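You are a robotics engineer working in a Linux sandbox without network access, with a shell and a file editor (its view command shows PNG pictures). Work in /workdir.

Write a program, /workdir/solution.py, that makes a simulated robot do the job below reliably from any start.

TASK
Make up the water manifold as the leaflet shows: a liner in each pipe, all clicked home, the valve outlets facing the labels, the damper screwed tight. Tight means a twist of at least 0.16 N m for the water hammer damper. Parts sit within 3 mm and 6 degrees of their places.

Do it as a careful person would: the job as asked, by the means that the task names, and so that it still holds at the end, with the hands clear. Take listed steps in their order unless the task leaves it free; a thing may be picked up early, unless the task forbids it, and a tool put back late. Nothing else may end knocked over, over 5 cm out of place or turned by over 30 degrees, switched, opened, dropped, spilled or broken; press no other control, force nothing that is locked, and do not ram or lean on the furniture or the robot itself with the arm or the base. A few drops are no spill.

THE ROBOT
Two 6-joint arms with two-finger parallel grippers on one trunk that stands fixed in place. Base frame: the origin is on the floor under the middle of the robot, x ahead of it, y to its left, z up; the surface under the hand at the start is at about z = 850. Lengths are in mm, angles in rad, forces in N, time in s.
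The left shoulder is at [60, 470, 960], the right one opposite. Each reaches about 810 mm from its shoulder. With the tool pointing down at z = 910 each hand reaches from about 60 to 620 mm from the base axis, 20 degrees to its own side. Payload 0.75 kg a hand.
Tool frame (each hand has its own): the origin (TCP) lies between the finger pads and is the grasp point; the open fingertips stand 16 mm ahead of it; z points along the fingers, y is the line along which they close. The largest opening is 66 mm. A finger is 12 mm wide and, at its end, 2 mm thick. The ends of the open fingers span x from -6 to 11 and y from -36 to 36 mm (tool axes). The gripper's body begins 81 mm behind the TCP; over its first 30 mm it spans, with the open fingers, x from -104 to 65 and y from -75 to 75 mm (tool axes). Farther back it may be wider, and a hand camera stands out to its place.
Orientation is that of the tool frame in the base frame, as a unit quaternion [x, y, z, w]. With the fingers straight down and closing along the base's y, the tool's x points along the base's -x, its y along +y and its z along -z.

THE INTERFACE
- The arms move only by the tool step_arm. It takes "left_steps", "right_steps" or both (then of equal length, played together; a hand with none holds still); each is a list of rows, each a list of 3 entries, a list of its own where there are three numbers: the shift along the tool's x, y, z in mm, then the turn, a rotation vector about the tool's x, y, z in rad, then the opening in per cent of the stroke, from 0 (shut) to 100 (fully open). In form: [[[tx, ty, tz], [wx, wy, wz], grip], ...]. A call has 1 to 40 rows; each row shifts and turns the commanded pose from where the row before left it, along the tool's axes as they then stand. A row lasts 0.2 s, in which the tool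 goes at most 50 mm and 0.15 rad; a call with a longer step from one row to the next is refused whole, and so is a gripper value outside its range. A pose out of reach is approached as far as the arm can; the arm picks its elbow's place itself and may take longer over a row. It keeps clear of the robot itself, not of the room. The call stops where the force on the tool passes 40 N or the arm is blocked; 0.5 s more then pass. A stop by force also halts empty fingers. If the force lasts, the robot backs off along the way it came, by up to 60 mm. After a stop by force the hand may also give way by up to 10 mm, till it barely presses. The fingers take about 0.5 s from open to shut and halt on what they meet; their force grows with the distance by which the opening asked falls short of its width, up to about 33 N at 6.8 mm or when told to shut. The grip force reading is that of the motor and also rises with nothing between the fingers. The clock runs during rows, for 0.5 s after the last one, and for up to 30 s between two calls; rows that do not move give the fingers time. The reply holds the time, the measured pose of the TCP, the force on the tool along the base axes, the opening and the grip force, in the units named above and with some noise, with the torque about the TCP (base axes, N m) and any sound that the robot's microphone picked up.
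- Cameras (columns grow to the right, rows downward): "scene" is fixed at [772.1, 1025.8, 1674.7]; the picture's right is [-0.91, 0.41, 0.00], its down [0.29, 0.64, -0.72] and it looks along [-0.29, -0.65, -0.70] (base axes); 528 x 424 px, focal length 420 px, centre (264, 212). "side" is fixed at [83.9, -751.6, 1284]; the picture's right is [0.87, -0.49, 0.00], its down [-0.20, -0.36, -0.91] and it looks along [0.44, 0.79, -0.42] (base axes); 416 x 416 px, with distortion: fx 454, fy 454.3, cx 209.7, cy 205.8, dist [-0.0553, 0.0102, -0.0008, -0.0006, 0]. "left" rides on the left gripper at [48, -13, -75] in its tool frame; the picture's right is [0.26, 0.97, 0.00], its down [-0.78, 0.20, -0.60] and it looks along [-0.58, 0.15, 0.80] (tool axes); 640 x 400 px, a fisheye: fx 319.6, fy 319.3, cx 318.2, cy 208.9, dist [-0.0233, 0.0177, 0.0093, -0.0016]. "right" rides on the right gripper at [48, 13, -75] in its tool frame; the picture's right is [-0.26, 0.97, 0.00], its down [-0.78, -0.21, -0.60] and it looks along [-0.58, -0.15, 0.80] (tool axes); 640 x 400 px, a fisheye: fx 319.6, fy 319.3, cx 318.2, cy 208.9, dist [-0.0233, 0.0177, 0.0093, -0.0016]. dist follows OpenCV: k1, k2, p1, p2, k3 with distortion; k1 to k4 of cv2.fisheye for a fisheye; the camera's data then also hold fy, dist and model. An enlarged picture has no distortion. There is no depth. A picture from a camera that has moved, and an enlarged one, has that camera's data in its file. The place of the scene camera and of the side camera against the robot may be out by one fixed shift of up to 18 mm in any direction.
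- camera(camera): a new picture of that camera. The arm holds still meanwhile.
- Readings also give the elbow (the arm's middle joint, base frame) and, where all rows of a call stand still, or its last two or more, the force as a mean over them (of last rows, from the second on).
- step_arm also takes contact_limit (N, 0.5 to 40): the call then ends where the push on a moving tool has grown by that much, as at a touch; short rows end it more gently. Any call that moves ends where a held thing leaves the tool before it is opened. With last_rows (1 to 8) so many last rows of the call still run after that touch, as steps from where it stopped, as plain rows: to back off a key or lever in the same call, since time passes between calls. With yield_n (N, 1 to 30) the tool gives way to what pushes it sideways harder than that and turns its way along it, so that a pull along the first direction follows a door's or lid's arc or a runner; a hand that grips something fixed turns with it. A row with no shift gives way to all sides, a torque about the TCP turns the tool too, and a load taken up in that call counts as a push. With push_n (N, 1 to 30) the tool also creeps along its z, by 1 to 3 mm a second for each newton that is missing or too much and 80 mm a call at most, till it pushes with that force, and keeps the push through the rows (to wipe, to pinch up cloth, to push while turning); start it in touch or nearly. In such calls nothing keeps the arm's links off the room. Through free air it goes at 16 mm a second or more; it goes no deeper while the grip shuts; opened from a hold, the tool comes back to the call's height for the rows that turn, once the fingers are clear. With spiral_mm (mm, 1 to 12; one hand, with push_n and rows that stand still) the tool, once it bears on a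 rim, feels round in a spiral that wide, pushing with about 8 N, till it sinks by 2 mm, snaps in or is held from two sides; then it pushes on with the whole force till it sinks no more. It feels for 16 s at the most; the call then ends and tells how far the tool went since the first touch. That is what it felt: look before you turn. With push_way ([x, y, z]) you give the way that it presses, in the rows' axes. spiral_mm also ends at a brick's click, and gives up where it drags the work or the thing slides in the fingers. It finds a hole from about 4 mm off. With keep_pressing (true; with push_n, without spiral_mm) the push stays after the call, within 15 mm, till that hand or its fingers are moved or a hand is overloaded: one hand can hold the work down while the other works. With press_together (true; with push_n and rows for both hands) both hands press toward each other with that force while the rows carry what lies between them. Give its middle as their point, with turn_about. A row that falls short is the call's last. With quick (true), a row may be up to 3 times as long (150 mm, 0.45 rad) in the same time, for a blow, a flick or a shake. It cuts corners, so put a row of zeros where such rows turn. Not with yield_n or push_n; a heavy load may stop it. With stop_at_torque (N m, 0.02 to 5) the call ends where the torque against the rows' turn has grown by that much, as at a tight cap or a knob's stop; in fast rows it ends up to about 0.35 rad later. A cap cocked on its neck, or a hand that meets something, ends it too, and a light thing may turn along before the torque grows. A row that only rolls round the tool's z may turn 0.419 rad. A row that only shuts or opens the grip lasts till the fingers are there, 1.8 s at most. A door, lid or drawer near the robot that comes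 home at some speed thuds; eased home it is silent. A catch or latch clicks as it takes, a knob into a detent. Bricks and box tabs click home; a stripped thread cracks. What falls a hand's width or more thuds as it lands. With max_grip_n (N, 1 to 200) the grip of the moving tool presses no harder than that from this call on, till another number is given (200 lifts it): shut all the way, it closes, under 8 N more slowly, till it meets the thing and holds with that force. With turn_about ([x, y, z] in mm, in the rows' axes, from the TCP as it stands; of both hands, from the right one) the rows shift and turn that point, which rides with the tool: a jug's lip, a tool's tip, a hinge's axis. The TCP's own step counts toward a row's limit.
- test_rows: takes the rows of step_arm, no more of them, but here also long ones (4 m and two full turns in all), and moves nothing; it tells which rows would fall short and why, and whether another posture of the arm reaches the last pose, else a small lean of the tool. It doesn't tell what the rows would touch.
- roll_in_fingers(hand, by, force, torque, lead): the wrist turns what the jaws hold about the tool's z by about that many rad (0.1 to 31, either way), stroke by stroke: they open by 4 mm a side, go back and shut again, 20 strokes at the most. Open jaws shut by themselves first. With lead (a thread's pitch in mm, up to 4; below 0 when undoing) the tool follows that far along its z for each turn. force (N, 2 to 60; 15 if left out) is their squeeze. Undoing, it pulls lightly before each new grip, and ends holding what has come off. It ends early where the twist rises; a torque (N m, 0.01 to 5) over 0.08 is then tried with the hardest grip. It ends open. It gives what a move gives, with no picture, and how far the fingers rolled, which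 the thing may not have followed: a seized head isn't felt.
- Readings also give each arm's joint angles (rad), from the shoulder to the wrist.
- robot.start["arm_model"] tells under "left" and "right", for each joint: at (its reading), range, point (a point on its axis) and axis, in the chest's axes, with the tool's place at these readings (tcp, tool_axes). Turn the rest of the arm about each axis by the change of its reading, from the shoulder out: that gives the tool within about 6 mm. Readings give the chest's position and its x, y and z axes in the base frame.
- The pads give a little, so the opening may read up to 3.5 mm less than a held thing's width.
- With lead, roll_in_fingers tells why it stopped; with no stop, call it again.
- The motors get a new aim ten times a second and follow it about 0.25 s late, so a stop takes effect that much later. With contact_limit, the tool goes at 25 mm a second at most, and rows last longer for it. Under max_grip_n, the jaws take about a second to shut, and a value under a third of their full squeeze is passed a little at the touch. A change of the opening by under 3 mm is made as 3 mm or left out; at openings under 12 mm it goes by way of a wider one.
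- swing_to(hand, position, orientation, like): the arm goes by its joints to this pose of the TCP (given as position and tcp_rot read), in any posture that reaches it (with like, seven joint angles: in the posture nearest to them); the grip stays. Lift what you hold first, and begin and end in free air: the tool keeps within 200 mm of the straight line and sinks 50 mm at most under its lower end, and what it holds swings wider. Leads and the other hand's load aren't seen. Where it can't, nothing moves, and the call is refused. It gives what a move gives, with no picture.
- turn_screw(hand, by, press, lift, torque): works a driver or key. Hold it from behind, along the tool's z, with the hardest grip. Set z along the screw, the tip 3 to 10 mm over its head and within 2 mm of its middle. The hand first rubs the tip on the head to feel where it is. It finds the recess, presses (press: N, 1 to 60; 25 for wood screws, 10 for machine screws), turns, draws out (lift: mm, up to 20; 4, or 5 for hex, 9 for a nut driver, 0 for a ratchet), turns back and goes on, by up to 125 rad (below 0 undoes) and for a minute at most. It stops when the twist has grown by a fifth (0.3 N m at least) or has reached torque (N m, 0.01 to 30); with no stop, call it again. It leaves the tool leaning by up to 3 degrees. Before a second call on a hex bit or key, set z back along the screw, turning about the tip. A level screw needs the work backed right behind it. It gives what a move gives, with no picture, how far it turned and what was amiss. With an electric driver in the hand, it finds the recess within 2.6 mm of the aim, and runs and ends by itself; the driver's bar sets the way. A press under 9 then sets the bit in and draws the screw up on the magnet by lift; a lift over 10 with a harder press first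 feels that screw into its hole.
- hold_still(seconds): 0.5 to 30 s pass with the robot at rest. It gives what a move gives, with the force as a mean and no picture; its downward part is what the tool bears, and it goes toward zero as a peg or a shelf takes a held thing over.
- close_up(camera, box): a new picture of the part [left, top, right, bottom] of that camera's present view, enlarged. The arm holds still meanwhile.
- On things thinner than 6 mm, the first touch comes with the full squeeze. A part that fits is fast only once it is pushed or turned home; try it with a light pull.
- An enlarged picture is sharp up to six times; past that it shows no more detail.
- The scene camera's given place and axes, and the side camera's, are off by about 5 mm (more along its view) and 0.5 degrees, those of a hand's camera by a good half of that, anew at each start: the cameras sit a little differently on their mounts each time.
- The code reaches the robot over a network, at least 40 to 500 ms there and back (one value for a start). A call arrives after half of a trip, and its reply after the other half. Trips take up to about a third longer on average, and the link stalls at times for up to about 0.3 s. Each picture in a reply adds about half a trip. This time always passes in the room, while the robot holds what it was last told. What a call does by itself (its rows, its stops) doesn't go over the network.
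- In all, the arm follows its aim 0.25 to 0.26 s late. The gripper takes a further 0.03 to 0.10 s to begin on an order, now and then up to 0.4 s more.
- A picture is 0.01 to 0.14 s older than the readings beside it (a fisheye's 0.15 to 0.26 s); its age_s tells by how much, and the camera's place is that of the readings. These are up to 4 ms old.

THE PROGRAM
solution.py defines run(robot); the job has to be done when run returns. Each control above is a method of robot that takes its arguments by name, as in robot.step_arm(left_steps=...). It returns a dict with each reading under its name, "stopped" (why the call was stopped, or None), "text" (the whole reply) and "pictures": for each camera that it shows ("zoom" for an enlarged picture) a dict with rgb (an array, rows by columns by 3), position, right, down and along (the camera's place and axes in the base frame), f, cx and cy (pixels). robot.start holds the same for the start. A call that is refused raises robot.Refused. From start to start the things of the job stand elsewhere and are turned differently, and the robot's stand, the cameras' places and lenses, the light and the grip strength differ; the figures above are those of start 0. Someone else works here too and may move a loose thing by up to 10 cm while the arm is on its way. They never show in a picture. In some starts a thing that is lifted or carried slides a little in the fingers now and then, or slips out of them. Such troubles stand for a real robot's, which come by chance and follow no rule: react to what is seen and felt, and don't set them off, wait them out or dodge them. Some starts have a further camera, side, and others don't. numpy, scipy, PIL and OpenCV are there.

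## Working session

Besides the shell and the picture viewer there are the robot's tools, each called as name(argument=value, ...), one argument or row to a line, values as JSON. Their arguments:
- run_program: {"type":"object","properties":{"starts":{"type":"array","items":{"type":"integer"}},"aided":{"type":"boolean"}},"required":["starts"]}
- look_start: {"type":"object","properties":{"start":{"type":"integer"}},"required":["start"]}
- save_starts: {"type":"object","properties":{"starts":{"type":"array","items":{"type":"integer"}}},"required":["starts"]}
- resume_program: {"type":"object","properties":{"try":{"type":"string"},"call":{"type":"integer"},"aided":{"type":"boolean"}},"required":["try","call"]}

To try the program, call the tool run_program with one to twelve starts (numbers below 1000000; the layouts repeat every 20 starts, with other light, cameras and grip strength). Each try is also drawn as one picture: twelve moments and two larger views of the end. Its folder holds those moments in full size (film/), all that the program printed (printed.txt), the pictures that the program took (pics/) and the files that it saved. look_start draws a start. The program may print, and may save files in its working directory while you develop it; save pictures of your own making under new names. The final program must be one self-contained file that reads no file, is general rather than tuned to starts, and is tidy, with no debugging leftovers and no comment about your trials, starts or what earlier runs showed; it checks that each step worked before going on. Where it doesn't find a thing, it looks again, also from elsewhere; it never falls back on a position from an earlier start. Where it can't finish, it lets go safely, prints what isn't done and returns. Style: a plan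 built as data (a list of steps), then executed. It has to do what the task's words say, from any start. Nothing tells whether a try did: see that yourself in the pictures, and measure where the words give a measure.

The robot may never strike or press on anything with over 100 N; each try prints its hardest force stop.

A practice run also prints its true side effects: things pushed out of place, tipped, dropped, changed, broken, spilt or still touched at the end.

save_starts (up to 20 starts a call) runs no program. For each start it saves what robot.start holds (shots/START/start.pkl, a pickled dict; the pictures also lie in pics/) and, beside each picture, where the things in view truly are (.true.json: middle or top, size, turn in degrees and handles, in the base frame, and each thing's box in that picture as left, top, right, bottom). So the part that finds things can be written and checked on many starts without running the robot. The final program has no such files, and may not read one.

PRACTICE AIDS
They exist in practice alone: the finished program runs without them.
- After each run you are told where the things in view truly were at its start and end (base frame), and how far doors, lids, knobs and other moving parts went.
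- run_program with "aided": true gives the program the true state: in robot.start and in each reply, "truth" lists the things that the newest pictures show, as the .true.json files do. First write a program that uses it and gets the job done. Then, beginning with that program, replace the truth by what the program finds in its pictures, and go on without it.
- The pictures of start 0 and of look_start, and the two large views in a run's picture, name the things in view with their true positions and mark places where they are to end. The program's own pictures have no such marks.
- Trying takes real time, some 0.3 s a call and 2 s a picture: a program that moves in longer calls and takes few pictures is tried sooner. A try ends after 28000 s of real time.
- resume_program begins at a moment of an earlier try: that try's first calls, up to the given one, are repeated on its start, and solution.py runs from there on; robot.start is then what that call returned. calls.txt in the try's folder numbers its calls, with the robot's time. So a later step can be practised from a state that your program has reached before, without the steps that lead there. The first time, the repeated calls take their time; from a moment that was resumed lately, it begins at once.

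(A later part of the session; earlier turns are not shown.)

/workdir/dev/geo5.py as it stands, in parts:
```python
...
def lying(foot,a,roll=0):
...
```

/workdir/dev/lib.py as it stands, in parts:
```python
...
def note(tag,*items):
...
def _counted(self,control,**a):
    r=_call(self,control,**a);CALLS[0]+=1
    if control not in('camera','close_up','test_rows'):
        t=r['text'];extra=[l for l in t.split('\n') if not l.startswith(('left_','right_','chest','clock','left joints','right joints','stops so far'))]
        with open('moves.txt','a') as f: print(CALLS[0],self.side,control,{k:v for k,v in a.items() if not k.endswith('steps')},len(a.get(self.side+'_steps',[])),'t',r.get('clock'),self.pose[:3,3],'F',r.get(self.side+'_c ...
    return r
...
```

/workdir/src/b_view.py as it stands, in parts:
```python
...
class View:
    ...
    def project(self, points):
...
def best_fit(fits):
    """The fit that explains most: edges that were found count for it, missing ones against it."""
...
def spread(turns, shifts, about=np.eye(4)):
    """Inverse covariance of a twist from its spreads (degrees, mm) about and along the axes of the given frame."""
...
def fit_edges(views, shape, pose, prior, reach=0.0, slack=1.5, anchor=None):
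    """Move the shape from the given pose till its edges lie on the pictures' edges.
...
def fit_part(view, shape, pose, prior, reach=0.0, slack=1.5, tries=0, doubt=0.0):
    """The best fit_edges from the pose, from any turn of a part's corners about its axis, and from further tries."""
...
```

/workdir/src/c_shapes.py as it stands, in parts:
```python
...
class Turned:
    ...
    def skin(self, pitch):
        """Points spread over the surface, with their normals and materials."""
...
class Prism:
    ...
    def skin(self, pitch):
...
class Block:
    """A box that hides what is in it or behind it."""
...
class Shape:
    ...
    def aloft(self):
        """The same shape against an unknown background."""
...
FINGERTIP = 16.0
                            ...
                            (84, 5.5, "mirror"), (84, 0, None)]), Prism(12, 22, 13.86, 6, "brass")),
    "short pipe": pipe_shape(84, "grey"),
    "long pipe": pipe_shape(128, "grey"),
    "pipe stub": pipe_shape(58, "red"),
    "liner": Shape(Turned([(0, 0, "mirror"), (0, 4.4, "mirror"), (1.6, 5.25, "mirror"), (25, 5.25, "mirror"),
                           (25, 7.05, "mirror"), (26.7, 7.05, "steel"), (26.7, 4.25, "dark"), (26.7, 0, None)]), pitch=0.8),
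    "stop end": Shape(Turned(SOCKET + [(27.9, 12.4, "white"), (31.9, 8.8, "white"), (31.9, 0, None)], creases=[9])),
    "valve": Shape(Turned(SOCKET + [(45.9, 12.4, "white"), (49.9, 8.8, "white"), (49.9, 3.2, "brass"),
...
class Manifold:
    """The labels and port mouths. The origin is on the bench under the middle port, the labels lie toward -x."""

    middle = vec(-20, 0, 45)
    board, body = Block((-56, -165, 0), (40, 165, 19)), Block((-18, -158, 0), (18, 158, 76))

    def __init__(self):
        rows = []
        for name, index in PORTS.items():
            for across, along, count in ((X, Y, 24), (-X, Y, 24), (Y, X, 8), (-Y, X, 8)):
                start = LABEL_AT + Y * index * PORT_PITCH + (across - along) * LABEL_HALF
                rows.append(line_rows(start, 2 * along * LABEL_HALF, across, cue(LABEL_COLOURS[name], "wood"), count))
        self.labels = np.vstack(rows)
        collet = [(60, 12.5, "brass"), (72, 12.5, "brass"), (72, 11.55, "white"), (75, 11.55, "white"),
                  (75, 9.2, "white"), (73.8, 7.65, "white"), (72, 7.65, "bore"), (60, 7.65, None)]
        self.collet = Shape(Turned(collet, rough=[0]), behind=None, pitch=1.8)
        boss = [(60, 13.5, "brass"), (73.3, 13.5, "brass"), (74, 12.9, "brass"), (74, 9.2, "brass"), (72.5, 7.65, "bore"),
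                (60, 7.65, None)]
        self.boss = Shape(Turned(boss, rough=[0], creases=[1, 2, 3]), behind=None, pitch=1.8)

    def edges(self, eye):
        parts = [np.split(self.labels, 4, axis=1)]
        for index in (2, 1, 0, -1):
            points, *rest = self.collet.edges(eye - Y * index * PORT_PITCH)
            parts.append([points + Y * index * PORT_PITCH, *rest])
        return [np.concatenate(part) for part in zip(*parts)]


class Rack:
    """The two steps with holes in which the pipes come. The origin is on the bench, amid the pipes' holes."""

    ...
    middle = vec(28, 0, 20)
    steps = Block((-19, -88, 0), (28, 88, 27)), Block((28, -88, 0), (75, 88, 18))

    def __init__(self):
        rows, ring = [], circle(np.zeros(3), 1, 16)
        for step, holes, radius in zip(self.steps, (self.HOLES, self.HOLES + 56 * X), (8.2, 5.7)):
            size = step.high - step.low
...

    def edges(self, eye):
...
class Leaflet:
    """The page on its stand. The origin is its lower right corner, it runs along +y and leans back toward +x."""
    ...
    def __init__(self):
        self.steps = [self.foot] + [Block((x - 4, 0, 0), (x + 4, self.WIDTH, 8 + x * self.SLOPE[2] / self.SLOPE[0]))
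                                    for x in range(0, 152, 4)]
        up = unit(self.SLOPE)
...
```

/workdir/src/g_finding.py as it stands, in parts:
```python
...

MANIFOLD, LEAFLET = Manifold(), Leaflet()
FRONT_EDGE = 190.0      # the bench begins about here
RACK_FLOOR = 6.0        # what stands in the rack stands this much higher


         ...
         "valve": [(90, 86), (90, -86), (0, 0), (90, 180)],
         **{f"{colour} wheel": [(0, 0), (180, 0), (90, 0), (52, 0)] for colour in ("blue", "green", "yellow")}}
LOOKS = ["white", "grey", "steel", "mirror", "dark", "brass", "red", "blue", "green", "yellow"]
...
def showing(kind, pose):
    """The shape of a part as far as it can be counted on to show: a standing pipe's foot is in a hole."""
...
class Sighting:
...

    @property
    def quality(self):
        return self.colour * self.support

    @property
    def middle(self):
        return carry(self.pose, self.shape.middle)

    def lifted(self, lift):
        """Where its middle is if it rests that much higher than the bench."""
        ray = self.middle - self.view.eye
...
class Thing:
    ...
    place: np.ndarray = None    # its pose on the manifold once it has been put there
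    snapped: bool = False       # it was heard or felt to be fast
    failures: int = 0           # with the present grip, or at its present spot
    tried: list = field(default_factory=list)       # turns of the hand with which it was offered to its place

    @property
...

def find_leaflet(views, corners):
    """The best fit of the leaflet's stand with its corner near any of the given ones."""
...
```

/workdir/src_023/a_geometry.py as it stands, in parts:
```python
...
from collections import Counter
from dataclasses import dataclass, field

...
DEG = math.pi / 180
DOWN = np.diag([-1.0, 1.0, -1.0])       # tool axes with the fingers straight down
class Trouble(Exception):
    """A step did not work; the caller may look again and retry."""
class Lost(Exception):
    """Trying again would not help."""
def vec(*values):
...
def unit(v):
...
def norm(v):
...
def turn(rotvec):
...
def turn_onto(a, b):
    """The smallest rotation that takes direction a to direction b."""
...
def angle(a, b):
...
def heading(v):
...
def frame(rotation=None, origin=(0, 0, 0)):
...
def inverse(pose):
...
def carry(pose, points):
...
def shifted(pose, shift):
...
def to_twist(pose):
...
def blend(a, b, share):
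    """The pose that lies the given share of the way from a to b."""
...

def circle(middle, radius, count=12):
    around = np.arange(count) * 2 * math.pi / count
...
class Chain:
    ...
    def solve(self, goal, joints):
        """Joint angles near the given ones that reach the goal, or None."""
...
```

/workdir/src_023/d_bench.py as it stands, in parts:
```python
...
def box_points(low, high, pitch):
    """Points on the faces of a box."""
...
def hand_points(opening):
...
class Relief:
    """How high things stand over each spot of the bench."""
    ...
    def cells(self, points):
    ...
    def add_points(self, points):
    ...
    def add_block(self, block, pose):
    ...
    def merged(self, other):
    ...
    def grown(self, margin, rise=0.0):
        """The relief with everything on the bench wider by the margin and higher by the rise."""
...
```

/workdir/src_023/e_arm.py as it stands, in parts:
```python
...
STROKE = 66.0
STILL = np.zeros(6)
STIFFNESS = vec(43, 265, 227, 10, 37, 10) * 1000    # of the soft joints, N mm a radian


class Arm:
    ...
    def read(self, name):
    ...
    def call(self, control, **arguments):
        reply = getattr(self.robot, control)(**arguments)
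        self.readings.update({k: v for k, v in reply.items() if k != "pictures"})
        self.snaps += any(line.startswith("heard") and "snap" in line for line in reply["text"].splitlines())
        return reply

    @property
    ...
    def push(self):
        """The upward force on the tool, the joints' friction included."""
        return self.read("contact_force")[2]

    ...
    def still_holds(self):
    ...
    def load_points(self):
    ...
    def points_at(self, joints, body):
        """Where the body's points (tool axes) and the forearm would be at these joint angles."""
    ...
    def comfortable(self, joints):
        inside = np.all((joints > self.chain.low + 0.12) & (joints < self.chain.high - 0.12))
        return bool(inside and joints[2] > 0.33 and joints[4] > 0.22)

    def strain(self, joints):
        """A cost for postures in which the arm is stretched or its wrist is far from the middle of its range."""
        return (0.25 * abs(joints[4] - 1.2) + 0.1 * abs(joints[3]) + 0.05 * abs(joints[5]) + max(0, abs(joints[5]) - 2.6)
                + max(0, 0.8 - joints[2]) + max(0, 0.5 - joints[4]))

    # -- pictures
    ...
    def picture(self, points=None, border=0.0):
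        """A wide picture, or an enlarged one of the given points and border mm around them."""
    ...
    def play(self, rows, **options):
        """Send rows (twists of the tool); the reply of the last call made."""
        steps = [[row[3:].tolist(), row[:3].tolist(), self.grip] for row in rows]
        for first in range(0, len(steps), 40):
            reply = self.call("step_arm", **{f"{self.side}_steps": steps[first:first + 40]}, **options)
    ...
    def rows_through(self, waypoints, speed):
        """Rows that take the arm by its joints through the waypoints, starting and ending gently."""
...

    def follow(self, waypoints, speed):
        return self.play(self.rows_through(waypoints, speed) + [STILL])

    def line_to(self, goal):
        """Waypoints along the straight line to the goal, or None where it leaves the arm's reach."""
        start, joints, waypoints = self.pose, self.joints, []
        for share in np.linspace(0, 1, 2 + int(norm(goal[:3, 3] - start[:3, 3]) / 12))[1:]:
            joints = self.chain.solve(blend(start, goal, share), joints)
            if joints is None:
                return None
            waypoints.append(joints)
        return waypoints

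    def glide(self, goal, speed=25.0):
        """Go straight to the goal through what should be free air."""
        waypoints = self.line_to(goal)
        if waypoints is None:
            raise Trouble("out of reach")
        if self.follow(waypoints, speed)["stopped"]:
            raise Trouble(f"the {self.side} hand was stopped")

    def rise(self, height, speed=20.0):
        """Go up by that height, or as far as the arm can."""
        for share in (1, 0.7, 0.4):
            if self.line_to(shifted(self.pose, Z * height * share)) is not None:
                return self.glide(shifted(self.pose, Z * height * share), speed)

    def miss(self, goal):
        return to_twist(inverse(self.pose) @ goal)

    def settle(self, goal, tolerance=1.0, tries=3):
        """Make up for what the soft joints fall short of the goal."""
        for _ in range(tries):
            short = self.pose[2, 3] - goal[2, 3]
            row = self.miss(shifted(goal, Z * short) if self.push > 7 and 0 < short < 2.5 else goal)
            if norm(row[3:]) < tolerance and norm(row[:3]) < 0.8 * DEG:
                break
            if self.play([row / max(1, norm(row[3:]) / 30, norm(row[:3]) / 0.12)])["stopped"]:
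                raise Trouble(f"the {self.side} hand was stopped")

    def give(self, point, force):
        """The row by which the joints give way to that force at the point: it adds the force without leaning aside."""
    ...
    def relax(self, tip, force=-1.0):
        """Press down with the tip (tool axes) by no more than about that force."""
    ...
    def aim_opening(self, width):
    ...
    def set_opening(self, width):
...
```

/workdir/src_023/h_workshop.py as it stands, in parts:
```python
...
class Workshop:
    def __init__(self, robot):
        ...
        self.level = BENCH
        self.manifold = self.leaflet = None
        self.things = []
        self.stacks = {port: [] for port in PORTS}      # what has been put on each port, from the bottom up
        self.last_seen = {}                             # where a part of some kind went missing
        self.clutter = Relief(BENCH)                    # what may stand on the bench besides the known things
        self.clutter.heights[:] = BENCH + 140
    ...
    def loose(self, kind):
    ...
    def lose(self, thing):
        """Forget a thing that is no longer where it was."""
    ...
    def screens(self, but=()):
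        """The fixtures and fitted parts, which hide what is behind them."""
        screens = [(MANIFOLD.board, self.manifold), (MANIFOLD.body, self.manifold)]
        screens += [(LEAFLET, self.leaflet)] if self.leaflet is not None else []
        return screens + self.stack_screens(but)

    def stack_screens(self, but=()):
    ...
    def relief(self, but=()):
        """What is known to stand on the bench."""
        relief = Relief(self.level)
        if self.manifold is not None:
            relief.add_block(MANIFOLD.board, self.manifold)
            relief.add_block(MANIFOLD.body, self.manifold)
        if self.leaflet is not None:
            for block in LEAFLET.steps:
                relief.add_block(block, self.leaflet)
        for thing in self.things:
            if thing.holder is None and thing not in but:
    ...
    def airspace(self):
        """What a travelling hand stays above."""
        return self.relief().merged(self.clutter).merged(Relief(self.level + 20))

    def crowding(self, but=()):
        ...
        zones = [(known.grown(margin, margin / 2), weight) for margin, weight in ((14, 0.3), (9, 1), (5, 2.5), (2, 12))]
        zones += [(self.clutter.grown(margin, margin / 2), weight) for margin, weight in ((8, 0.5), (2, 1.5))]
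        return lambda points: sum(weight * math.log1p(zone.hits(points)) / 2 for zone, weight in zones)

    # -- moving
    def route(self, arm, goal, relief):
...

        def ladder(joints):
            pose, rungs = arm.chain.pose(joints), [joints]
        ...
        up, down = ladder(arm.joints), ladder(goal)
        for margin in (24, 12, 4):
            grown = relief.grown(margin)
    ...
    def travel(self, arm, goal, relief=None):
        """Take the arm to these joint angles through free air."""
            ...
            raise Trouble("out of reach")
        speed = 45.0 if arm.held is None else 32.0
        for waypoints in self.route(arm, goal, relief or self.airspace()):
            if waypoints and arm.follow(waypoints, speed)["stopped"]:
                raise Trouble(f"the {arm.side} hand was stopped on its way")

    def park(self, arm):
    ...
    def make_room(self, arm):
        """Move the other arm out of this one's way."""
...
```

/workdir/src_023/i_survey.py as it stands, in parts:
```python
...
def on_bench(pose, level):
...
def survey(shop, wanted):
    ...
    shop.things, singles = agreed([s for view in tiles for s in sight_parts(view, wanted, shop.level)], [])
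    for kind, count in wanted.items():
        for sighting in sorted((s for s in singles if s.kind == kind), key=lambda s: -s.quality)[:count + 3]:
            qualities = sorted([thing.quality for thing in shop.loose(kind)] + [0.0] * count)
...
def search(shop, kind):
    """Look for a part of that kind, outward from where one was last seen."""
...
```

View /workdir/v/m.png

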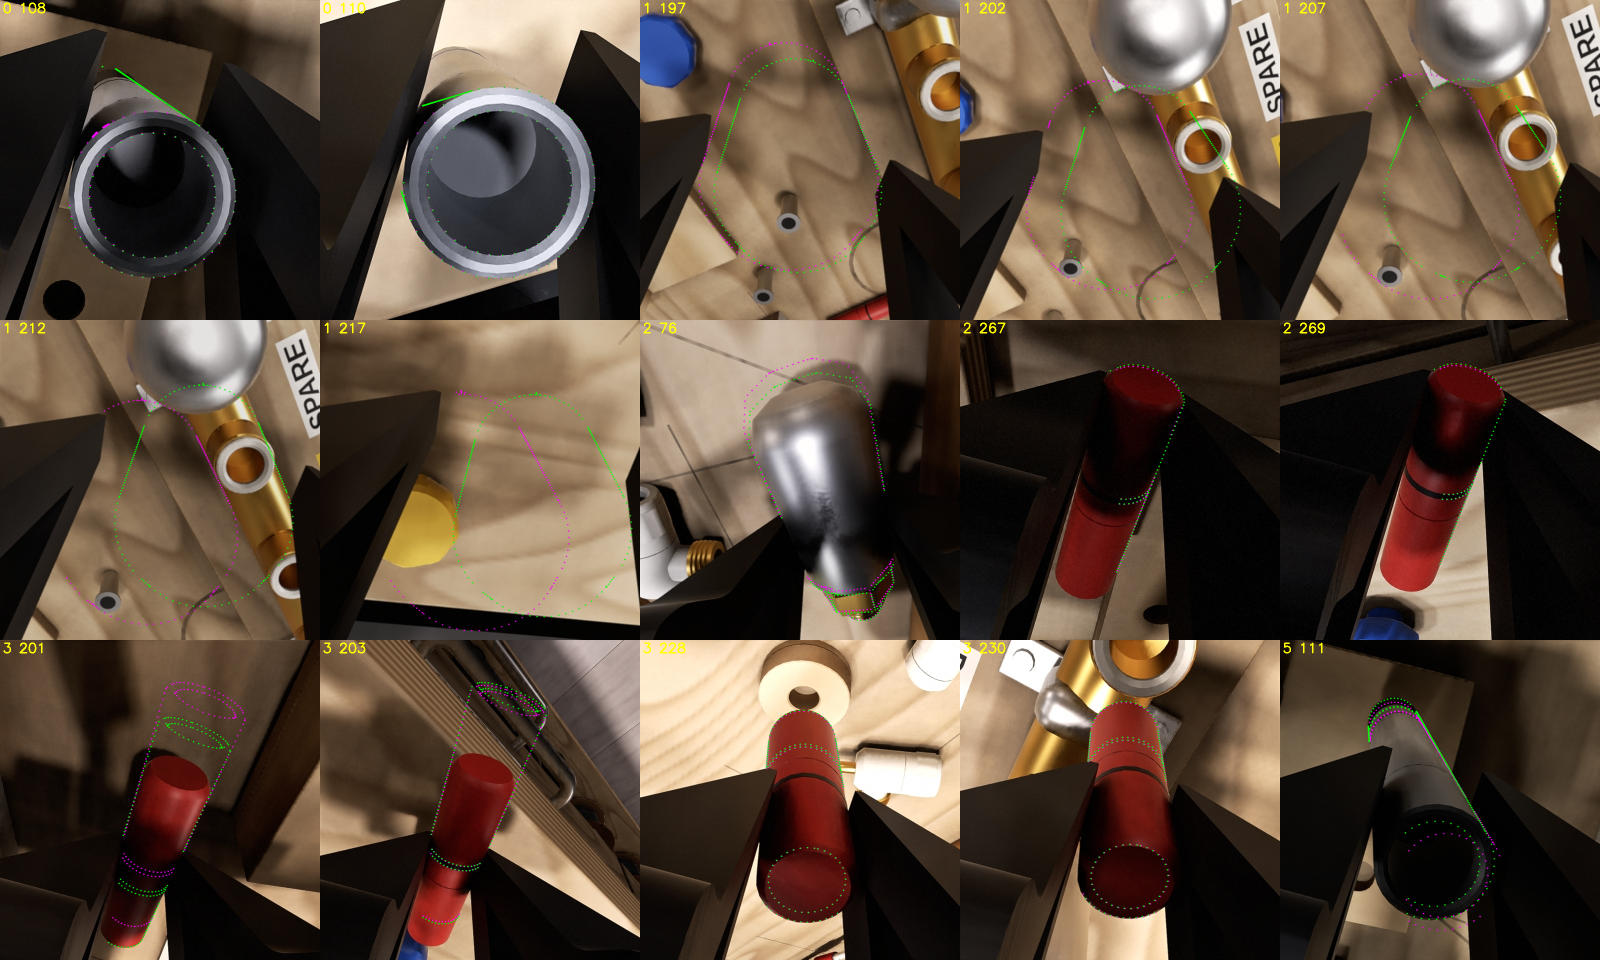

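```bash
cd /workdir; python3 - <<'E'
p='src/e_arm.py';s=open(p).read()
s=s.replace('''STILL = np.zeros(6)
''','''STILL = np.zeros(6)
TOUCH = 13.0        # a push that grows by this much is a touch, not the joints' friction
''')
s=s.replace('''        reply = getattr(self.robot, control)(**arguments)
''','''        try:
            reply = getattr(self.robot, control)(**arguments)
        except self.robot.Refused as refusal:
            raise Trouble(f"the {self.side} arm refused: {refusal}") from refusal
''')
s=s.replace('joints[2] > 0.33 and joints[4] > 0.22','joints[2] > 0.42 and joints[4] > 0.22')
s=s.replace('''                + max(0, 0.8 - joints[2]) + max(0, 0.5 - joints[4]))
''','''                + 1.5 * max(0, 0.85 - joints[2]) + max(0, 0.5 - joints[4]))

    def ladder(self, joints, height):
        """Joint angles straight up from the given ones, 18 mm apart; at the end of its reach the hand leans out."""
        pose, rungs, lean = self.chain.pose(joints), [joints], 0.0
        across = unit(np.cross(pose[:3, 3] - self.chain.points[1], Z))
        while len(rungs) * 18 < height + 18 and lean < 45 * DEG:
            goal = frame(turn(across * lean) @ pose[:3, :3], pose[:3, 3] + Z * min(18 * len(rungs), height))
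            higher = self.chain.solve(goal, rungs[-1])
            if higher is None or higher[2] < min(0.42, joints[2]):
                lean += 3 * DEG
            elif higher[4] < 0.1:
                break
            else:
                rungs.append(higher)
        return rungs
''')
s=s.replace('''        steps = [[row[3:].tolist(), row[:3].tolist(), self.grip] for row in rows]
''','''        steps = []
        for row in rows:
            count = 1 + int(max(norm(row[3:]) / 49, norm(row[:3]) / (0.149 if row[[0, 1, 3, 4, 5]].any() else 0.4)))
            steps += [[(row[3:] / count).tolist(), (row[:3] / count).tolist(), self.grip]] * count
''')
i=s.index('    def follow');j=s.index('    def give')
s=s[:i]+'''    def follow(self, waypoints, speed):
        """Go through what should be free air."""
        if waypoints and self.play(self.rows_through(waypoints, speed) + [STILL])["stopped"]:
            raise Trouble(f"the {self.side} hand was stopped on its way")

    def line_to(self, goal):
        """Waypoints along the straight line to the goal."""
        start, joints, waypoints = self.pose, self.joints, []
        for share in np.linspace(0, 1, 2 + int(norm(goal[:3, 3] - start[:3, 3]) / 12))[1:]:
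            joints = self.chain.solve(blend(start, goal, share), joints)
            if joints is None:
                raise Trouble(f"the {self.side} hand does not reach that far")
            waypoints.append(joints)
        return waypoints

    def glide(self, goal, speed=25.0):
        self.follow(self.line_to(goal), speed)

    def rise(self, height, speed=20.0):
        self.follow(self.ladder(self.joints, height)[1:], speed)

    def miss(self, goal):
        return to_twist(inverse(self.pose) @ goal)

    def settle(self, goal, tolerance=1.0, tries=4):
        """Make up for what the soft joints fall short of the goal, without bearing down on anything."""
        for _ in range(tries):
            row = self.miss(shifted(goal, Z * max(0, self.pose[2, 3] - goal[2, 3]) * (self.push > 9)))
            if norm(row[3:]) < tolerance and norm(row[:3]) < 0.8 * DEG:
                break
            if self.play([row / max(1, norm(row[3:]) / 10)])["stopped"]:
                raise Trouble(f"the {self.side} hand was stopped")

    def approach(self, goal):
        """Go to the goal slowly enough to stop at a touch; whether it was reached."""
        left = math.inf
        while 2.5 < norm(self.miss(goal)[3:]) < left - 3:
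            left = norm(self.miss(goal)[3:])
            if not self.play(self.rows_through(self.line_to(goal), 8) + [STILL], contact_limit=TOUCH)["stopped"]:
                break
            note("touch", self.miss(goal)[3:], self.read("contact_force"), self.read("torque"))
        self.settle(goal)
        return self.miss(goal)[5] < 3

'''+s[j:]
open(p,'w').write(s)

p='src/g_finding.py';s=open(p).read()
s=s.replace('MANIFOLD, LEAFLET = Manifold(), Leaflet()','MANIFOLD, RACK, LEAFLET = Manifold(), Rack(), Leaflet()')
s=s.replace('RACK_FLOOR = 6.0        # what stands in the rack stands this much higher\n','').replace('RACK_FLOOR','RACK.FLOOR')
s=s.replace('''    snapped: bool = False       # it was heard or felt to be fast
    failures: int = 0           # with the present grip, or at its present spot
    tried: list = field(default_factory=list)       # turns of the hand with which it was offered to its place
''','''    fast: bool = False          # it was heard to snap, or felt to be tight
    failures: int = 0           # with the present grip, or at its present spot
    tried: list = field(default_factory=list)       # turns of the hand that these failures came with
''')
s=s.replace('''    @property
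    def points(self):
        return carry(self.pose, self.shape.skin[0])
''','''    @property
    def points(self):
        return carry(self.pose, self.shape.skin[0])

    def start_afresh(self):
        self.failures, self.tried = 0, []

    def tried_before(self, rotation):
        return sum(np.trace(rotation.T @ other) > 2.97 for other in self.tried)
''')
s=s.replace('''def find_leaflet(''','''def find_rack(views, feet):
    """The best fit of the rack under any two standing pipes that are a hole apart."""
    fits = [Fit(None)]
    for (first, second), hole in itertools.product(itertools.permutations(feet, 2), RACK.HOLES[:-1]):
        if abs(norm(second - first) - norm(RACK.HOLES[1] - RACK.HOLES[0])) < 7:
            rotation = turn(Z * (heading(second - first) - math.pi / 2))
            pose = frame(rotation, first - Z * RACK.FLOOR - rotation @ hole)
            view = min(views, key=lambda view: norm(view.project(carry(pose, RACK.middle)) - view.size / 2))
            fits.append(fit_edges([view], RACK, pose, spread((0.5, 0.5, 3), (3, 3, 1)), 5, 3))
    return best_fit(fits) if len(fits) > 1 else fits[0]


def find_leaflet(''')
open(p,'w').write(s)

p='src/h_workshop.py';s=open(p).read()
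s=s.replace('''        self.manifold = self.leaflet = None
''','''        self.fitter = self.left                         # the arm that fits the part that is next
        self.manifold = self.rack = self.leaflet = None
''')
s=s.replace('''        screens += [(LEAFLET, self.leaflet)] if self.leaflet is not None else []
''','''        screens += [(LEAFLET, self.leaflet)] if self.leaflet is not None else []
        screens += [(step, self.rack) for step in RACK.steps if self.rack is not None]
''')
s=s.replace('''        if self.manifold is not None:
            relief.add_block(MANIFOLD.board, self.manifold)
            relief.add_block(MANIFOLD.body, self.manifold)
        if self.leaflet is not None:
            for block in LEAFLET.steps:
                relief.add_block(block, self.leaflet)
''','''        for fixture, pose in ((MANIFOLD, self.manifold), (RACK, self.rack), (LEAFLET, self.leaflet)):
            for block in fixture.blocks if pose is not None and fixture not in but else ():
                relief.add_block(block, pose)
''')
s=s.replace('RACK.steps','RACK.blocks').replace('[(MANIFOLD.board, self.manifold), (MANIFOLD.body, self.manifold)]','[(block, self.manifold) for block in MANIFOLD.blocks]').replace('(step, self.rack) for step in','(block, self.rack) for block in')
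s=s.replace('Relief(self.level + 20))','Relief(self.level + 40))')
s=s.replace('''        zones += [(self.clutter.grown(margin, margin / 2), weight) for margin, weight in ((8, 0.5), (2, 1.5))]
''','''        zones += [(self.clutter.grown(margin, margin / 2), weight) for margin, weight in ((8, 0.5), (2, 1.5))]
        zones += [(self.touched.grown(margin), weight) for margin, weight in ((6, 1), (2, 2), (0, 4))]
''')
s=s.replace('''        self.clutter = Relief(BENCH) ''','''        self.touched = Relief(BENCH + 5)                # where a finger has met something unseen
        self.clutter = Relief(BENCH) ''')
i=s.index('        def ladder');j=s.index('        for margin in (24')
s=s[:i].rstrip()+'\n        up, down = arm.ladder(arm.joints, 252), arm.ladder(goal, 252)\n'+s[j:]
s=s.replace('''        speed = 45.0 if arm.held is None else 32.0
''','').replace('''            if waypoints and arm.follow(waypoints, speed)["stopped"]:
                raise Trouble(f"the {arm.side} hand was stopped on its way")
''','''            arm.follow(waypoints, 45.0 if arm.held is None else 32.0)
''').replace('raise Trouble("out of reach")','raise Trouble(f"the {arm.side} hand does not reach that far")')
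open(p,'w').write(s)

p='src/c_shapes.py';s=open(p).read()
s=s.replace('    board, body = Block(','    blocks = board, body = Block(').replace('    steps = Block((-19','    blocks = Block((-19').replace('zip(self.steps, (self.HOLES','zip(self.blocks, (self.HOLES')
s=s.replace('''        self.steps = [self.foot] + [Block((x - 4, 0, 0), (x + 4, self.WIDTH, 8 + x * self.SLOPE[2] / self.SLOPE[0]))
                                    for x in range(0, 152, 4)]''','''        self.blocks = [self.foot] + [Block((x - 4, 0, 0), (x + 4, self.WIDTH, 8 + x * self.SLOPE[2] / self.SLOPE[0]))
                                     for x in range(0, 152, 4)]''')
open(p,'w').write(s)

p='src/i_survey.py';s=open(p).read()
s=s.replace('''    for kind, count in wanted.items():
''','''    rack = find_rack(tiles, [thing.pose[:3, 3] for thing in shop.things if "pipe" in thing.kind and stands(thing.pose)])
    note("rack", rack, rack.pose[:3, 3] if rack.count else None)
    if rack.support > 0.5:
        shop.rack = on_bench(rack.pose, shop.level)
    for kind, count in wanted.items():
''')
open(p,'w').write(s)
E
cat > src/j_handling.py <<'E'


# ---------------------------------------------------------------- picking up, handing over, setting down

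FINGERTIPS = vec(1.7, 0, FINGERTIP)
SPARE = 16.0        # where there is room, the jaws open this much wider than the part


@dataclass(frozen=True)
class Part:
    """Where on its axis a part may be pinched (best first) from its top, side or foot, and how it is fitted."""
    width: float
    depth: float            # how far it goes into or onto what is under it
    top: tuple
    side: tuple
    foot: tuple = ()
    aside: float = 1.2      # from the tool's axis toward the middle of the pads

    @property
    def pinch(self):
        """The spot between the pads that holds it, tool axes."""
        return vec(self.aside, 0, 8)


PARTS = {
    "damper": Part(32.0, 13.0, top=(62,), side=(36,), aside=0.0),
    "long pipe": Part(15.0, 22.0, top=(113,), side=(60, 35, 85, 110), foot=(12,)),
    "short pipe": Part(15.0, 22.0, top=(69,), side=(35, 50, 15, 70), foot=(12,)),
    "pipe stub": Part(15.0, 22.0, top=(45,), side=(16, 42, 8, 50, 24, 34), foot=(10,)),
    "liner": Part(14.0, 25.0, top=(26, 29), side=(5, 1, 17, 12), foot=(-1,)),
    "valve": Part(25.0, 22.2, top=(33, 37), side=(11, 7)),
    "stop end": Part(25.0, 22.2, top=(20, 24), side=(6, 2, 23, 14), foot=(3, 0)),
    **{f"{colour} wheel": Part(32.5, 11.4, top=(15, 20), side=(9,), foot=(11,)) for colour in ("blue", "green", "yellow")},
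}


def style_of(pitch):
    """How a part is held whose axis makes that angle with the way back along the fingers."""
    return "top" if pitch < 45 * DEG else "foot" if pitch > 135 * DEG else "side"


def pitch_in_hand(thing):
    return angle(thing.seat[:3, 2], -Z)


def detour(part, by_fitter, style, height):
    """The work that is left after a hand has taken a part like that: it is to be held from its top by the fitter."""
    if style == "top":
        return 0 if by_fitter else 4.5
    if by_fitter:
        return 6 if style == "side" and part.foot and height >= part.foot[0] + 18 else 8
    return 3 if height <= part.top[0] - 14 else 7.5


def level_frame(thing):
    """A frame at the thing's middle with the base's axes, in the thing's frame."""
    return frame(thing.pose[:3, :3].T, thing.shape.middle)


@dataclass
class Hold:
    """A way to take a resting part: the jaws close across its axis."""
    thing: Thing
    arm: Arm
    yaw: float
    lean: float             # about the line along which the jaws close
    tilt: float             # about a lying part's axis
    height: float = 0.0
    opening: float = STROKE

    @property
    def rotation(self):
        pose = self.thing.pose
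        bearing = heading(pose[:3, 2]) if not stands(pose) else heading(pose[:3, 0]) if self.thing.kind == "valve" else 0
        return turn(Z * (bearing + self.yaw * DEG)) @ turn(X * self.tilt * DEG) @ turn(Y * self.lean * DEG) @ DOWN

    def shortfall(self, floor):
        """How far the fingers have to stay back from a full pinch, so as not to go under the floor."""
        tips = (FINGER_POINTS[:6] + Y * self.opening / 2 - PARTS[self.thing.kind].pinch) * vec(1, 1, 1, 1, -1, 1).reshape(2, 1, 3)
        rotation = self.rotation
        return max(0, (carry(self.thing.pose, Z * self.height)[2] + (tips @ rotation[2]).min() - floor) / rotation[2, 2])

    def tool(self, floor, back=0.0):
        grip = frame(self.rotation, carry(self.thing.pose, Z * self.height))
        return grip @ frame(None, -PARTS[self.thing.kind].pinch - Z * (back + self.shortfall(floor)))


def possible_holds(shop, thing):
    """(cost, hold) for each way of taking the thing, whatever reach and room may allow."""
    part, upright = PARTS[thing.kind], stands(thing.pose)
    arms = [arm for arm in shop.arms if norm(thing.middle - arm.chain.points[1]) < 720]
    yaws = range(0, 360, 15 if upright and thing.kind != "valve" else 180)
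    for way in itertools.product(arms, yaws, (0, 8, -8, 16, -16, 25, -25), (0,) if upright else (0, 12, -12, 24, -24)):
        arm, yaw, lean, tilt = way
        rotation = Hold(thing, *way).rotation
        axis = thing.pose[:3, 2] @ rotation
        style = style_of(angle(axis, -Z))
        cost = 0.045 * abs(lean) + 0.06 * abs(tilt) + 0.3 * min(angle(axis, -Z), abs(angle(axis, -Z) - math.pi / 2))
        cost += 2 * thing.failures + 2.5 * thing.tried_before(rotation) + 2 * max(0, 0.7 - thing.quality)
        if style == "side" and axis[0] < 0 or style == "top" and thing.kind == "valve" and yaw == 0:
            cost += 0.7     # the camera would be on the far side from the top or the outlet
        if style == "top" and axis[0] > 0.1:
            cost += 2 * axis[0] + 9 * (axis[0] > 0.3 and thing.shape.length > 50)       # it would see the part end on
        for rank, height in enumerate(getattr(part, style)):
            yield cost + 0.25 * rank + detour(part, arm is shop.fitter, style, height), Hold(thing, *way, height)


def best_hold(shop, thing, crowding):
    """The cheapest hold of the thing: (cost, hold, joint angles for a look on the way in)."""
    best, floor = (math.inf, None, None), thing.points[:, 2].min()
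    bodies = {PARTS[thing.kind].width + spare: extra for spare, extra in ((SPARE, 0), (10, 0.4), (5, 1.2))}
    bodies = [(opening, extra, np.vstack([hand_points(opening) - Z * back for back in (0, 25, 60)])) for opening, extra in bodies.items()]
    for cost, hold in sorted(possible_holds(shop, thing), key=lambda entry: entry[0]):
        if cost >= best[0]:
            break
        arm, hold.opening = hold.arm, bodies[-1][0]
        joints = arm.reach(hold.tool(floor))
        above = None if joints is None else next(
            (q for q in (arm.reach(hold.tool(floor, back)) for back in (80, 55)) if q is not None), None)
        if above is None or abs(above[5] - joints[5]) > 1:
            continue
        cost += arm.strain(joints) + 0.03 * np.abs(above - arm.joints).max()
        for opening, extra, body in bodies:
            option = replace(hold, opening=opening)
            total = cost + extra + 0.8 * max(0, option.shortfall(floor) - 3) ** 2
            if total < best[0]:
                best = min(best, (total + crowding(arm.points_at(joints, body)), option, above), key=lambda entry: entry[0])
    return best


def end_for_end(thing):
    middle = frame(None, thing.shape.middle)
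    return thing.pose @ middle @ frame(turn(X * math.pi)) @ inverse(middle)


def close_view(shop, arm, thing, border):
    view = arm.picture(carry(thing.pose, showing(thing.kind, thing.pose).skin[0][::9]), border)
    view.screens = shop.screens(but=[thing])
    return view


def resting_prior(thing, shift):
    return spread((1, 1, 8) if stands(thing.pose) else (4, 4, 7), (shift, shift, 2.5), level_frame(thing))


def inspect(shop, arm, thing, reach):
    """Measure a resting part from close by, and make sure of which end is which."""
    view, shape = close_view(shop, arm, thing, reach + 5), showing(thing.kind, thing.pose)
    guesses = [thing]
    if thing.kind in ("liner", "stop end") or "pipe" in thing.kind and not stands(thing.pose):
        guesses.append(Thing(thing.kind, end_for_end(thing)))
    fits = [fit_part(view, shape, guess.pose, resting_prior(guess, reach / 2), reach, tries=12, doubt=0.03 * (guess is not thing))
            for guess in guesses]
    fit = best_fit(fits)
    note("inspect", view, fit, thing.kind, tw(inverse(thing.pose) @ fit.pose), [round(f.support, 2) for f in fits])
    if fit.support < 0.45:
        shop.lose(thing)
        raise Trouble(f"the {thing.kind} is not where it was seen")
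    moved = angle(fit.pose[:3, 2], thing.pose[:3, 2]) > 15 * DEG or norm(fit.pose[:3, 3] - thing.pose[:3, 3]) > 9
    thing.pose = fit.pose
    return not moved


def feel_in(shop, hold, back):
    """Bring the open fingers round the part, up to so far back; note the place if they meet something else."""
    arm, thing = hold.arm, hold.thing
    if not arm.approach(hold.tool(thing.points[:, 2].min(), back)):
        before = arm.read("torque")
        arm.play([arm.give(carry(arm.pose, FINGERTIPS), -Z * 10)])
        lever = (np.array(arm.read("torque")) - before) @ arm.pose[:3, 0]
        note("blocked", arm.miss(hold.tool(thing.points[:, 2].min(), back))[3:], before, arm.read("torque"), lever, arm.read("contact_force"), arm.pose[:3, 1])
        finger = box_points((-25, arm.opening / 2, -14), (25, arm.opening / 2 + 12, FINGERTIP), 1.5)
        for side in (1, -1):
            if side * lever < 0.08:
                shop.touched.add_points(carry(arm.pose, finger * (1, side, 1)))
        arm.glide(arm.pose @ frame(None, -Z * 35))
        raise Trouble(f"a finger met something beside the {thing.kind}")


def pick(shop, kind):
    """Take a loose part of that kind, with the hand and in the way that suit best."""
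    for _ in range(4):
        if not shop.loose(kind):
            search(shop, kind)
        rated = [(*best_hold(shop, thing, shop.crowding([thing])), thing) for thing in shop.loose(kind)]
        cost, hold, above, thing = min(rated, key=lambda entry: entry[0])
        if hold is None or thing.failures > 4:
            shop.lose(thing)
            raise Trouble(f"no hand gets at the {kind}")
        arm = hold.arm
        note("hold", kind, thing.middle, arm.side, style_of(angle(thing.pose[:3, 2], -hold.rotation[:, 2])), hold.yaw, hold.lean, hold.tilt, hold.height, hold.opening, cost)
        thing.failures += 1
        thing.tried.append(hold.rotation)
        shop.make_room(arm)
        arm.aim_opening(hold.opening)
        shop.travel(arm, above)
        if inspect(shop, arm, thing, 12):
            feel_in(shop, hold, 24)
            if inspect(shop, arm, thing, 4):
                break
        thing.tried.pop()
    else:
        raise Trouble(f"the {kind} does not look the same twice")
    feel_in(shop, hold, 0)
    arm.relax(FINGERTIPS, 5)
    take(arm, thing)
    thing.start_afresh()
    arm.rise(50 if stands(thing.pose) else 35, 15)
    measure_seat(arm)


def take(arm, thing):
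    """Shut the jaws on the thing, or open them again if they meet something else."""
    width, opening = PARTS[thing.kind].width, arm.opening
    arm.set_opening(0)
    note("take", thing.kind, arm.opening, arm.read("grasp_force"), arm.read("contact_force"))
    if not width - 7.5 < arm.opening < width + 3:
        arm.set_opening(opening)
        raise Trouble(f"the jaws did not get the {thing.kind}")
    arm.held, arm.held_width = thing, arm.opening
    thing.holder, thing.seat = arm, inverse(arm.pose) @ thing.pose


def let_go(arm):
    thing, arm.held = arm.held, None
    thing.pose, thing.holder = arm.pose @ thing.seat, None
    arm.set_opening(arm.opening + SPARE)


def squared_up(seat, pinch):
    """The seat with the part's axis midway between the pads, and a frame there with z along that axis."""
    spot = carry(seat, Z * carry(inverse(seat), pinch)[2])
    axis = unit(seat[:3, 2] * (1, 0, 1))
    seat = frame(turn_onto(seat[:3, 2], axis), spot * (1, 0, 1)) @ frame(None, -spot) @ seat
    return seat, inverse(seat) @ frame(np.c_[np.cross(Y, axis), Y, axis], spot * (1, 0, 1))


def measure_seat(arm):
    """See how the held part sits in the fingers now."""
    thing, fits = arm.held, []
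    if not arm.still_holds():
        raise Trouble(f"the {thing.kind} has slipped out")
    thing.pose = arm.pose @ thing.seat
    view = arm.picture(thing.points[::9], 10)
    guesses = [thing.pose] + [end_for_end(thing)] * ("pipe" in thing.kind)
    for wide, (turned, guess), drop in itertools.product((1, 2.5), enumerate(guesses), (0, 5, 11)):
        if wide > 1 and best_fit(fits).support > 0.78:
            break
        seat, about = squared_up(inverse(arm.pose) @ shifted(guess, -Z * drop), PARTS[thing.kind].pinch)
        prior = spread((1.5, 3.5 * wide, 5 * wide), (2.5 * wide, 1.2, 3 * wide), about)
        fits.append(fit_part(view, thing.shape.aloft(), arm.pose @ seat, prior, 4, tries=3 if drop else 12,
                             doubt=0.004 * drop + 0.03 * (wide - 1) + 0.08 * turned))
    fit = best_fit(fits)
    note("seat", view, fit, thing.kind, tw(thing.seat), (inverse(arm.pose) @ fit.pose)[:3, 3] - thing.seat[:3, 3], (inverse(arm.pose) @ fit.pose)[:3, 2])
    if fit.support < 0.45:
        thing.failures += 1
        raise Trouble(f"the {thing.kind} does not sit as expected in the fingers")
    thing.pose, thing.seat = fit.pose, inverse(arm.pose) @ fit.pose


def coaxial(rotation, thing, height, back=0.0):
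    """The tool pose nearest in turn to the given one that pinches the thing from one end at that height."""
    axis = thing.pose[:3, 2]
    rotation = turn_onto(rotation[:, 2], axis * np.sign(rotation[:, 2] @ axis)) @ rotation
    return frame(rotation, carry(thing.pose, Z * height)) @ frame(None, -PARTS[thing.kind].pinch - Z * back)


def plan_meeting(shop, giver, end):
    """How one hand offers its part's top or foot to the other: (its tool's pose, the other tool's turn, height)."""
    thing, taker = giver.held, shop.other(giver)
    part, offered, toward = PARTS[thing.kind], inverse(thing.seat), np.sign(taker.chain.points[1, 1])
    giving, taking = hand_points(giver.opening + SPARE), hand_points(part.width + SPARE)
    fingers = cKDTree(carry(offered, np.vstack([giving, hand_points(giver.opening)])))
    flip = np.eye(3) if end == "top" else turn(X * math.pi)
    spins = (0, math.pi) if thing.kind == "valve" else heading(offered[:3, 1]) + np.arange(4) * math.pi / 2
    grasps = []
    for (rank, height), spin in itertools.product(enumerate(getattr(part, end)), spins):
        grasp = coaxial(turn(Z * spin) @ flip @ DOWN, Thing(thing.kind, np.eye(4)), height)
        gap = fingers.query(carry(grasp, np.vstack([taking, hand_points(part.width - 2)])))[0].min()
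        if gap > 3.5:
            grasps.append((0.4 * rank + 0.5 * max(0, 9 - gap) + 0.5 * (thing.kind == "valve" and spin == 0), grasp, height))
    airspace, options = shop.airspace().grown(24), []
    for (x, y, z), bearing, slope, roll in itertools.product(
            ((330, -70, 1010), (330, -70, 1060), (290, -30, 1110), (330, 40, 1010), (290, 40, 1060)) if grasps else (),
            (70, 90, 110, 130), (0, 30, 60), range(0, 360, 30)):
        rotation = turn(Z * toward * bearing * DEG) @ turn(Y * (90 - slope) * DEG) @ turn(Z * roll * DEG) @ flip
        pose = frame(rotation, (x, y * toward, z)) @ frame(None, -Z * thing.shape.length * (end == "foot"))
        ends = [giver.reach(pose @ offered @ frame(None, -Z * back)) for back in (0, 70)]
        if not all(q is not None and airspace.gap(giver.points_at(q, giving)) > 24 for q in ends) or norm(ends[0] - ends[1]) > 1:
            continue
        for cost, grasp, height in grasps:
            both = [taker.reach(pose @ grasp @ frame(None, -Z * back)) for back in (0, 70)]
            if all(q is not None and airspace.gap(taker.points_at(q, taking)) > 10 for q in both) and norm(both[0] - both[1]) < 1:
                cost += giver.strain(ends[0]) + taker.strain(both[0]) + z / 200 - slope / 100 + 0.3 * (y > 0)
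                options.append((cost, pose @ offered, (pose @ grasp)[:3, :3], height))
    note("meeting", end, len(grasps), len(options), *([min(options, key=lambda option: option[0])[1][:3, 2:].T] if options else []))
    return min(options, key=lambda option: option[0])[1:] if options else None


def hand_over(shop, giver, meeting):
    """The other hand takes the part from this one."""
    taker, thing = shop.other(giver), giver.held
    offer, rotation, height = meeting
    thing.failures += 1
    shop.make_room(giver)
    shop.travel(giver, giver.reach(offer))
    measure_seat(giver)
    airspace = shop.airspace()
    airspace.add_points(np.vstack([thing.points, carry(giver.pose, hand_points(giver.opening))]))
    taker.aim_opening(PARTS[thing.kind].width + SPARE)
    shop.travel(taker, taker.reach(coaxial(rotation, thing, height, 70)), airspace)
    try:
        for back, reach in ((26, 12), (0, 4)):
            view = taker.picture(thing.points[::9], reach + 3)
            fit = fit_part(view, thing.shape.aloft(), thing.pose, spread(1.5, reach / 2, level_frame(thing)), reach, tries=10)
            note("taker", view, fit, thing.kind, tw(inverse(thing.pose) @ fit.pose))
            if fit.support < 0.4 or not giver.still_holds():
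                raise Trouble(f"the {taker.side} hand does not see the {thing.kind} in the other")
            thing.pose = fit.pose
            taker.glide(coaxial(rotation, thing, height, back), 15)
            taker.settle(coaxial(rotation, thing, height, back))
        take(taker, thing)
    except Trouble:
        taker.glide(coaxial(rotation, thing, height, 70))
        shop.park(taker)
        raise
    giver.held = None
    thing.start_afresh()
    giver.set_opening(giver.opening + SPARE)
    giver.glide(giver.pose @ frame(None, -Z * 70))
    shop.park(giver)
    measure_seat(taker)


def holding(thing, axis, yaw):
    """The turn of the tool that gives the held part's axis that slope, with the fingers as far down as can be."""
    now = DOWN @ thing.seat[:3, 2]
    wanted = Z * axis if axis else unit(now * (1, 1, 0))
    return turn(Z * yaw) @ turn_onto(now, wanted) @ DOWN


def resting_tool(shop, thing, rotation, spot):
    """The tool pose with that turn in which the held part, or else a fingertip, touches the bench at the spot."""
    points = np.vstack([carry(thing.seat, thing.shape.skin[0]), FINGER_POINTS]) @ rotation.T
    middle = rotation @ carry(thing.seat, thing.shape.middle)
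    return frame(rotation, np.r_[spot - middle[:2], shop.level - points[:, 2].min()])


def free_spots(shop, arm):
    """(cost, spot) for the best few free places that this arm reaches, and the other one nearly."""
    taken = shop.relief().merged(shop.clutter)
    free = (taken.heights < shop.level + 3).astype(np.uint8)
    free[:taken.cells(vec(FRONT_EDGE + 15, 0))[0]] = 0
    room, spots, best = cv2.distanceTransform(free, cv2.DIST_L2, 3) * Relief.CELL, [], []
    for spot in np.mgrid[230:480:10, -200:200:10].reshape(2, -1).T:
        own, other = (norm(spot - a.chain.points[1, :2]) for a in (arm, shop.other(arm)))
        if own < 600 and other < 650 and room[taken.cells(spot)] > 18:
            spots.append((60 / min(room[taken.cells(spot)], 70) + max(0, own - 550) / 40 + max(0, other - 550) / 60, spot))
    for cost, spot in sorted(spots, key=lambda entry: entry[0]):
        if all(norm(spot - other) > 20 for _, other in best):
            best.append((cost, spot))
    return best[:12]


def set_down(shop, arm):
    """Put the held part where it is easily taken again: upright if it is held by an end, else lying."""
    thing, tip = arm.held, PARTS[arm.held.kind].pinch
    axis = {"top": 1, "side": 0, "foot": -1}[style_of(pitch_in_hand(thing))]
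    crowding, body, options = shop.crowding(), np.vstack([hand_points(arm.opening + SPARE), *arm.load_points()]), []
    for (cost, spot), yaw in itertools.product(free_spots(shop, arm), np.arange(0, 360, 30) * DEG):
        tool = resting_tool(shop, thing, holding(thing, axis, yaw), spot)
        joints = arm.reach(tool)
        if joints is not None and arm.reach(shifted(tool, Z * 35)) is not None:
            options.append((cost + arm.strain(joints) + crowding(arm.points_at(joints, body)), yaw, spot, tool @ thing.seat))
    if not options:
        raise Lost("there is no free place to put a part down")
    options.sort(key=lambda option: option[0])
    options = list({tuple(option[2]): option for option in options[::-1]}.values()) if axis else options[:30]
    cost, yaw, spot, _ = min(options, key=lambda option: option[0] + best_hold(shop, Thing(thing.kind, option[3]), crowding)[0])
    note("set down", thing.kind, arm.side, axis, spot, yaw / DEG, cost)
    shop.make_room(arm)
    shop.travel(arm, arm.reach(shifted(resting_tool(shop, thing, holding(thing, axis, yaw), spot), Z * 30)))
    if thing.failures < 3:
        measure_seat(arm)
    lower(arm, resting_tool(shop, thing, holding(thing, axis, yaw), spot), tip, 9, 3)
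    arm.relax(tip)
    let_go(arm)
    thing.pose = shifted(thing.pose, Z * (shop.level - thing.points[:, 2].min()))
    thing.start_afresh()
    arm.rise(45)


def lower(arm, goal, tip, depth, tolerance):
    """Come down on the goal and feel on past it; whether the tip (tool axes) went that much deeper unhindered."""
    level = carry(goal, tip)
    arm.glide(shifted(goal, Z * 9), 15)
    friction, waits = arm.push, 0
    for _ in range(30):
        off = carry(arm.pose, tip) - level
        note("lower", off, arm.read("contact_force"), arm.miss(goal)[:3] / DEG)
        if off[2] < -depth:
            return True
        if off[2] > 4:
            friction = max(friction, min(arm.push, 14))
        if arm.push > max(friction, 3) + 6.5:
            return False
        waiting = -0.5 < off[2] < 3.5 and norm(off[:2]) > tolerance and waits < 6
        waits += waiting
        row = arm.miss(shifted(goal, Z * off[2])) * (0.8 if off[2] > -1 else 0.3)
        if arm.play([row + np.r_[0, 0, 0, arm.pose[2, :3] * (0 if waiting else -2.2)]])["stopped"]:
            raise Trouble(f"the {arm.side} hand was stopped")
    return False


def bring(shop, kind):
    """Get a part of that kind into the fitter's hand, held by its top."""
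    for _ in range(9):
        arm = next((arm for arm in shop.arms if arm.held is not None), None)
        if arm is None:
            pick(shop, kind)
            continue
        thing, pitch = arm.held, pitch_in_hand(arm.held)
        if thing.failures < 2:
            if arm is shop.fitter and pitch < (12 if kind == "damper" else 35) * DEG:
                return thing
            if style_of(pitch) in (("side",) if arm is shop.fitter else ("side", "foot")):
                meeting = plan_meeting(shop, arm, "foot" if arm is shop.fitter else "top")
                if meeting is not None:
                    hand_over(shop, arm, meeting)
                    continue
        set_down(shop, arm)
    raise Trouble(f"the {kind} could not be taken by its top")
E
python3 - <<'E'
p='/workdir/src/a_geometry.py';s=open(p).read()
s=s.replace('from dataclasses import dataclass, field','from dataclasses import dataclass, field, replace')
s=s.replace('''def circle(''','''def stands(pose):
    return abs(pose[2, 2]) > 0.95


def circle(''')
open(p,'w').write(s)
E
```

```text
(no output)
```

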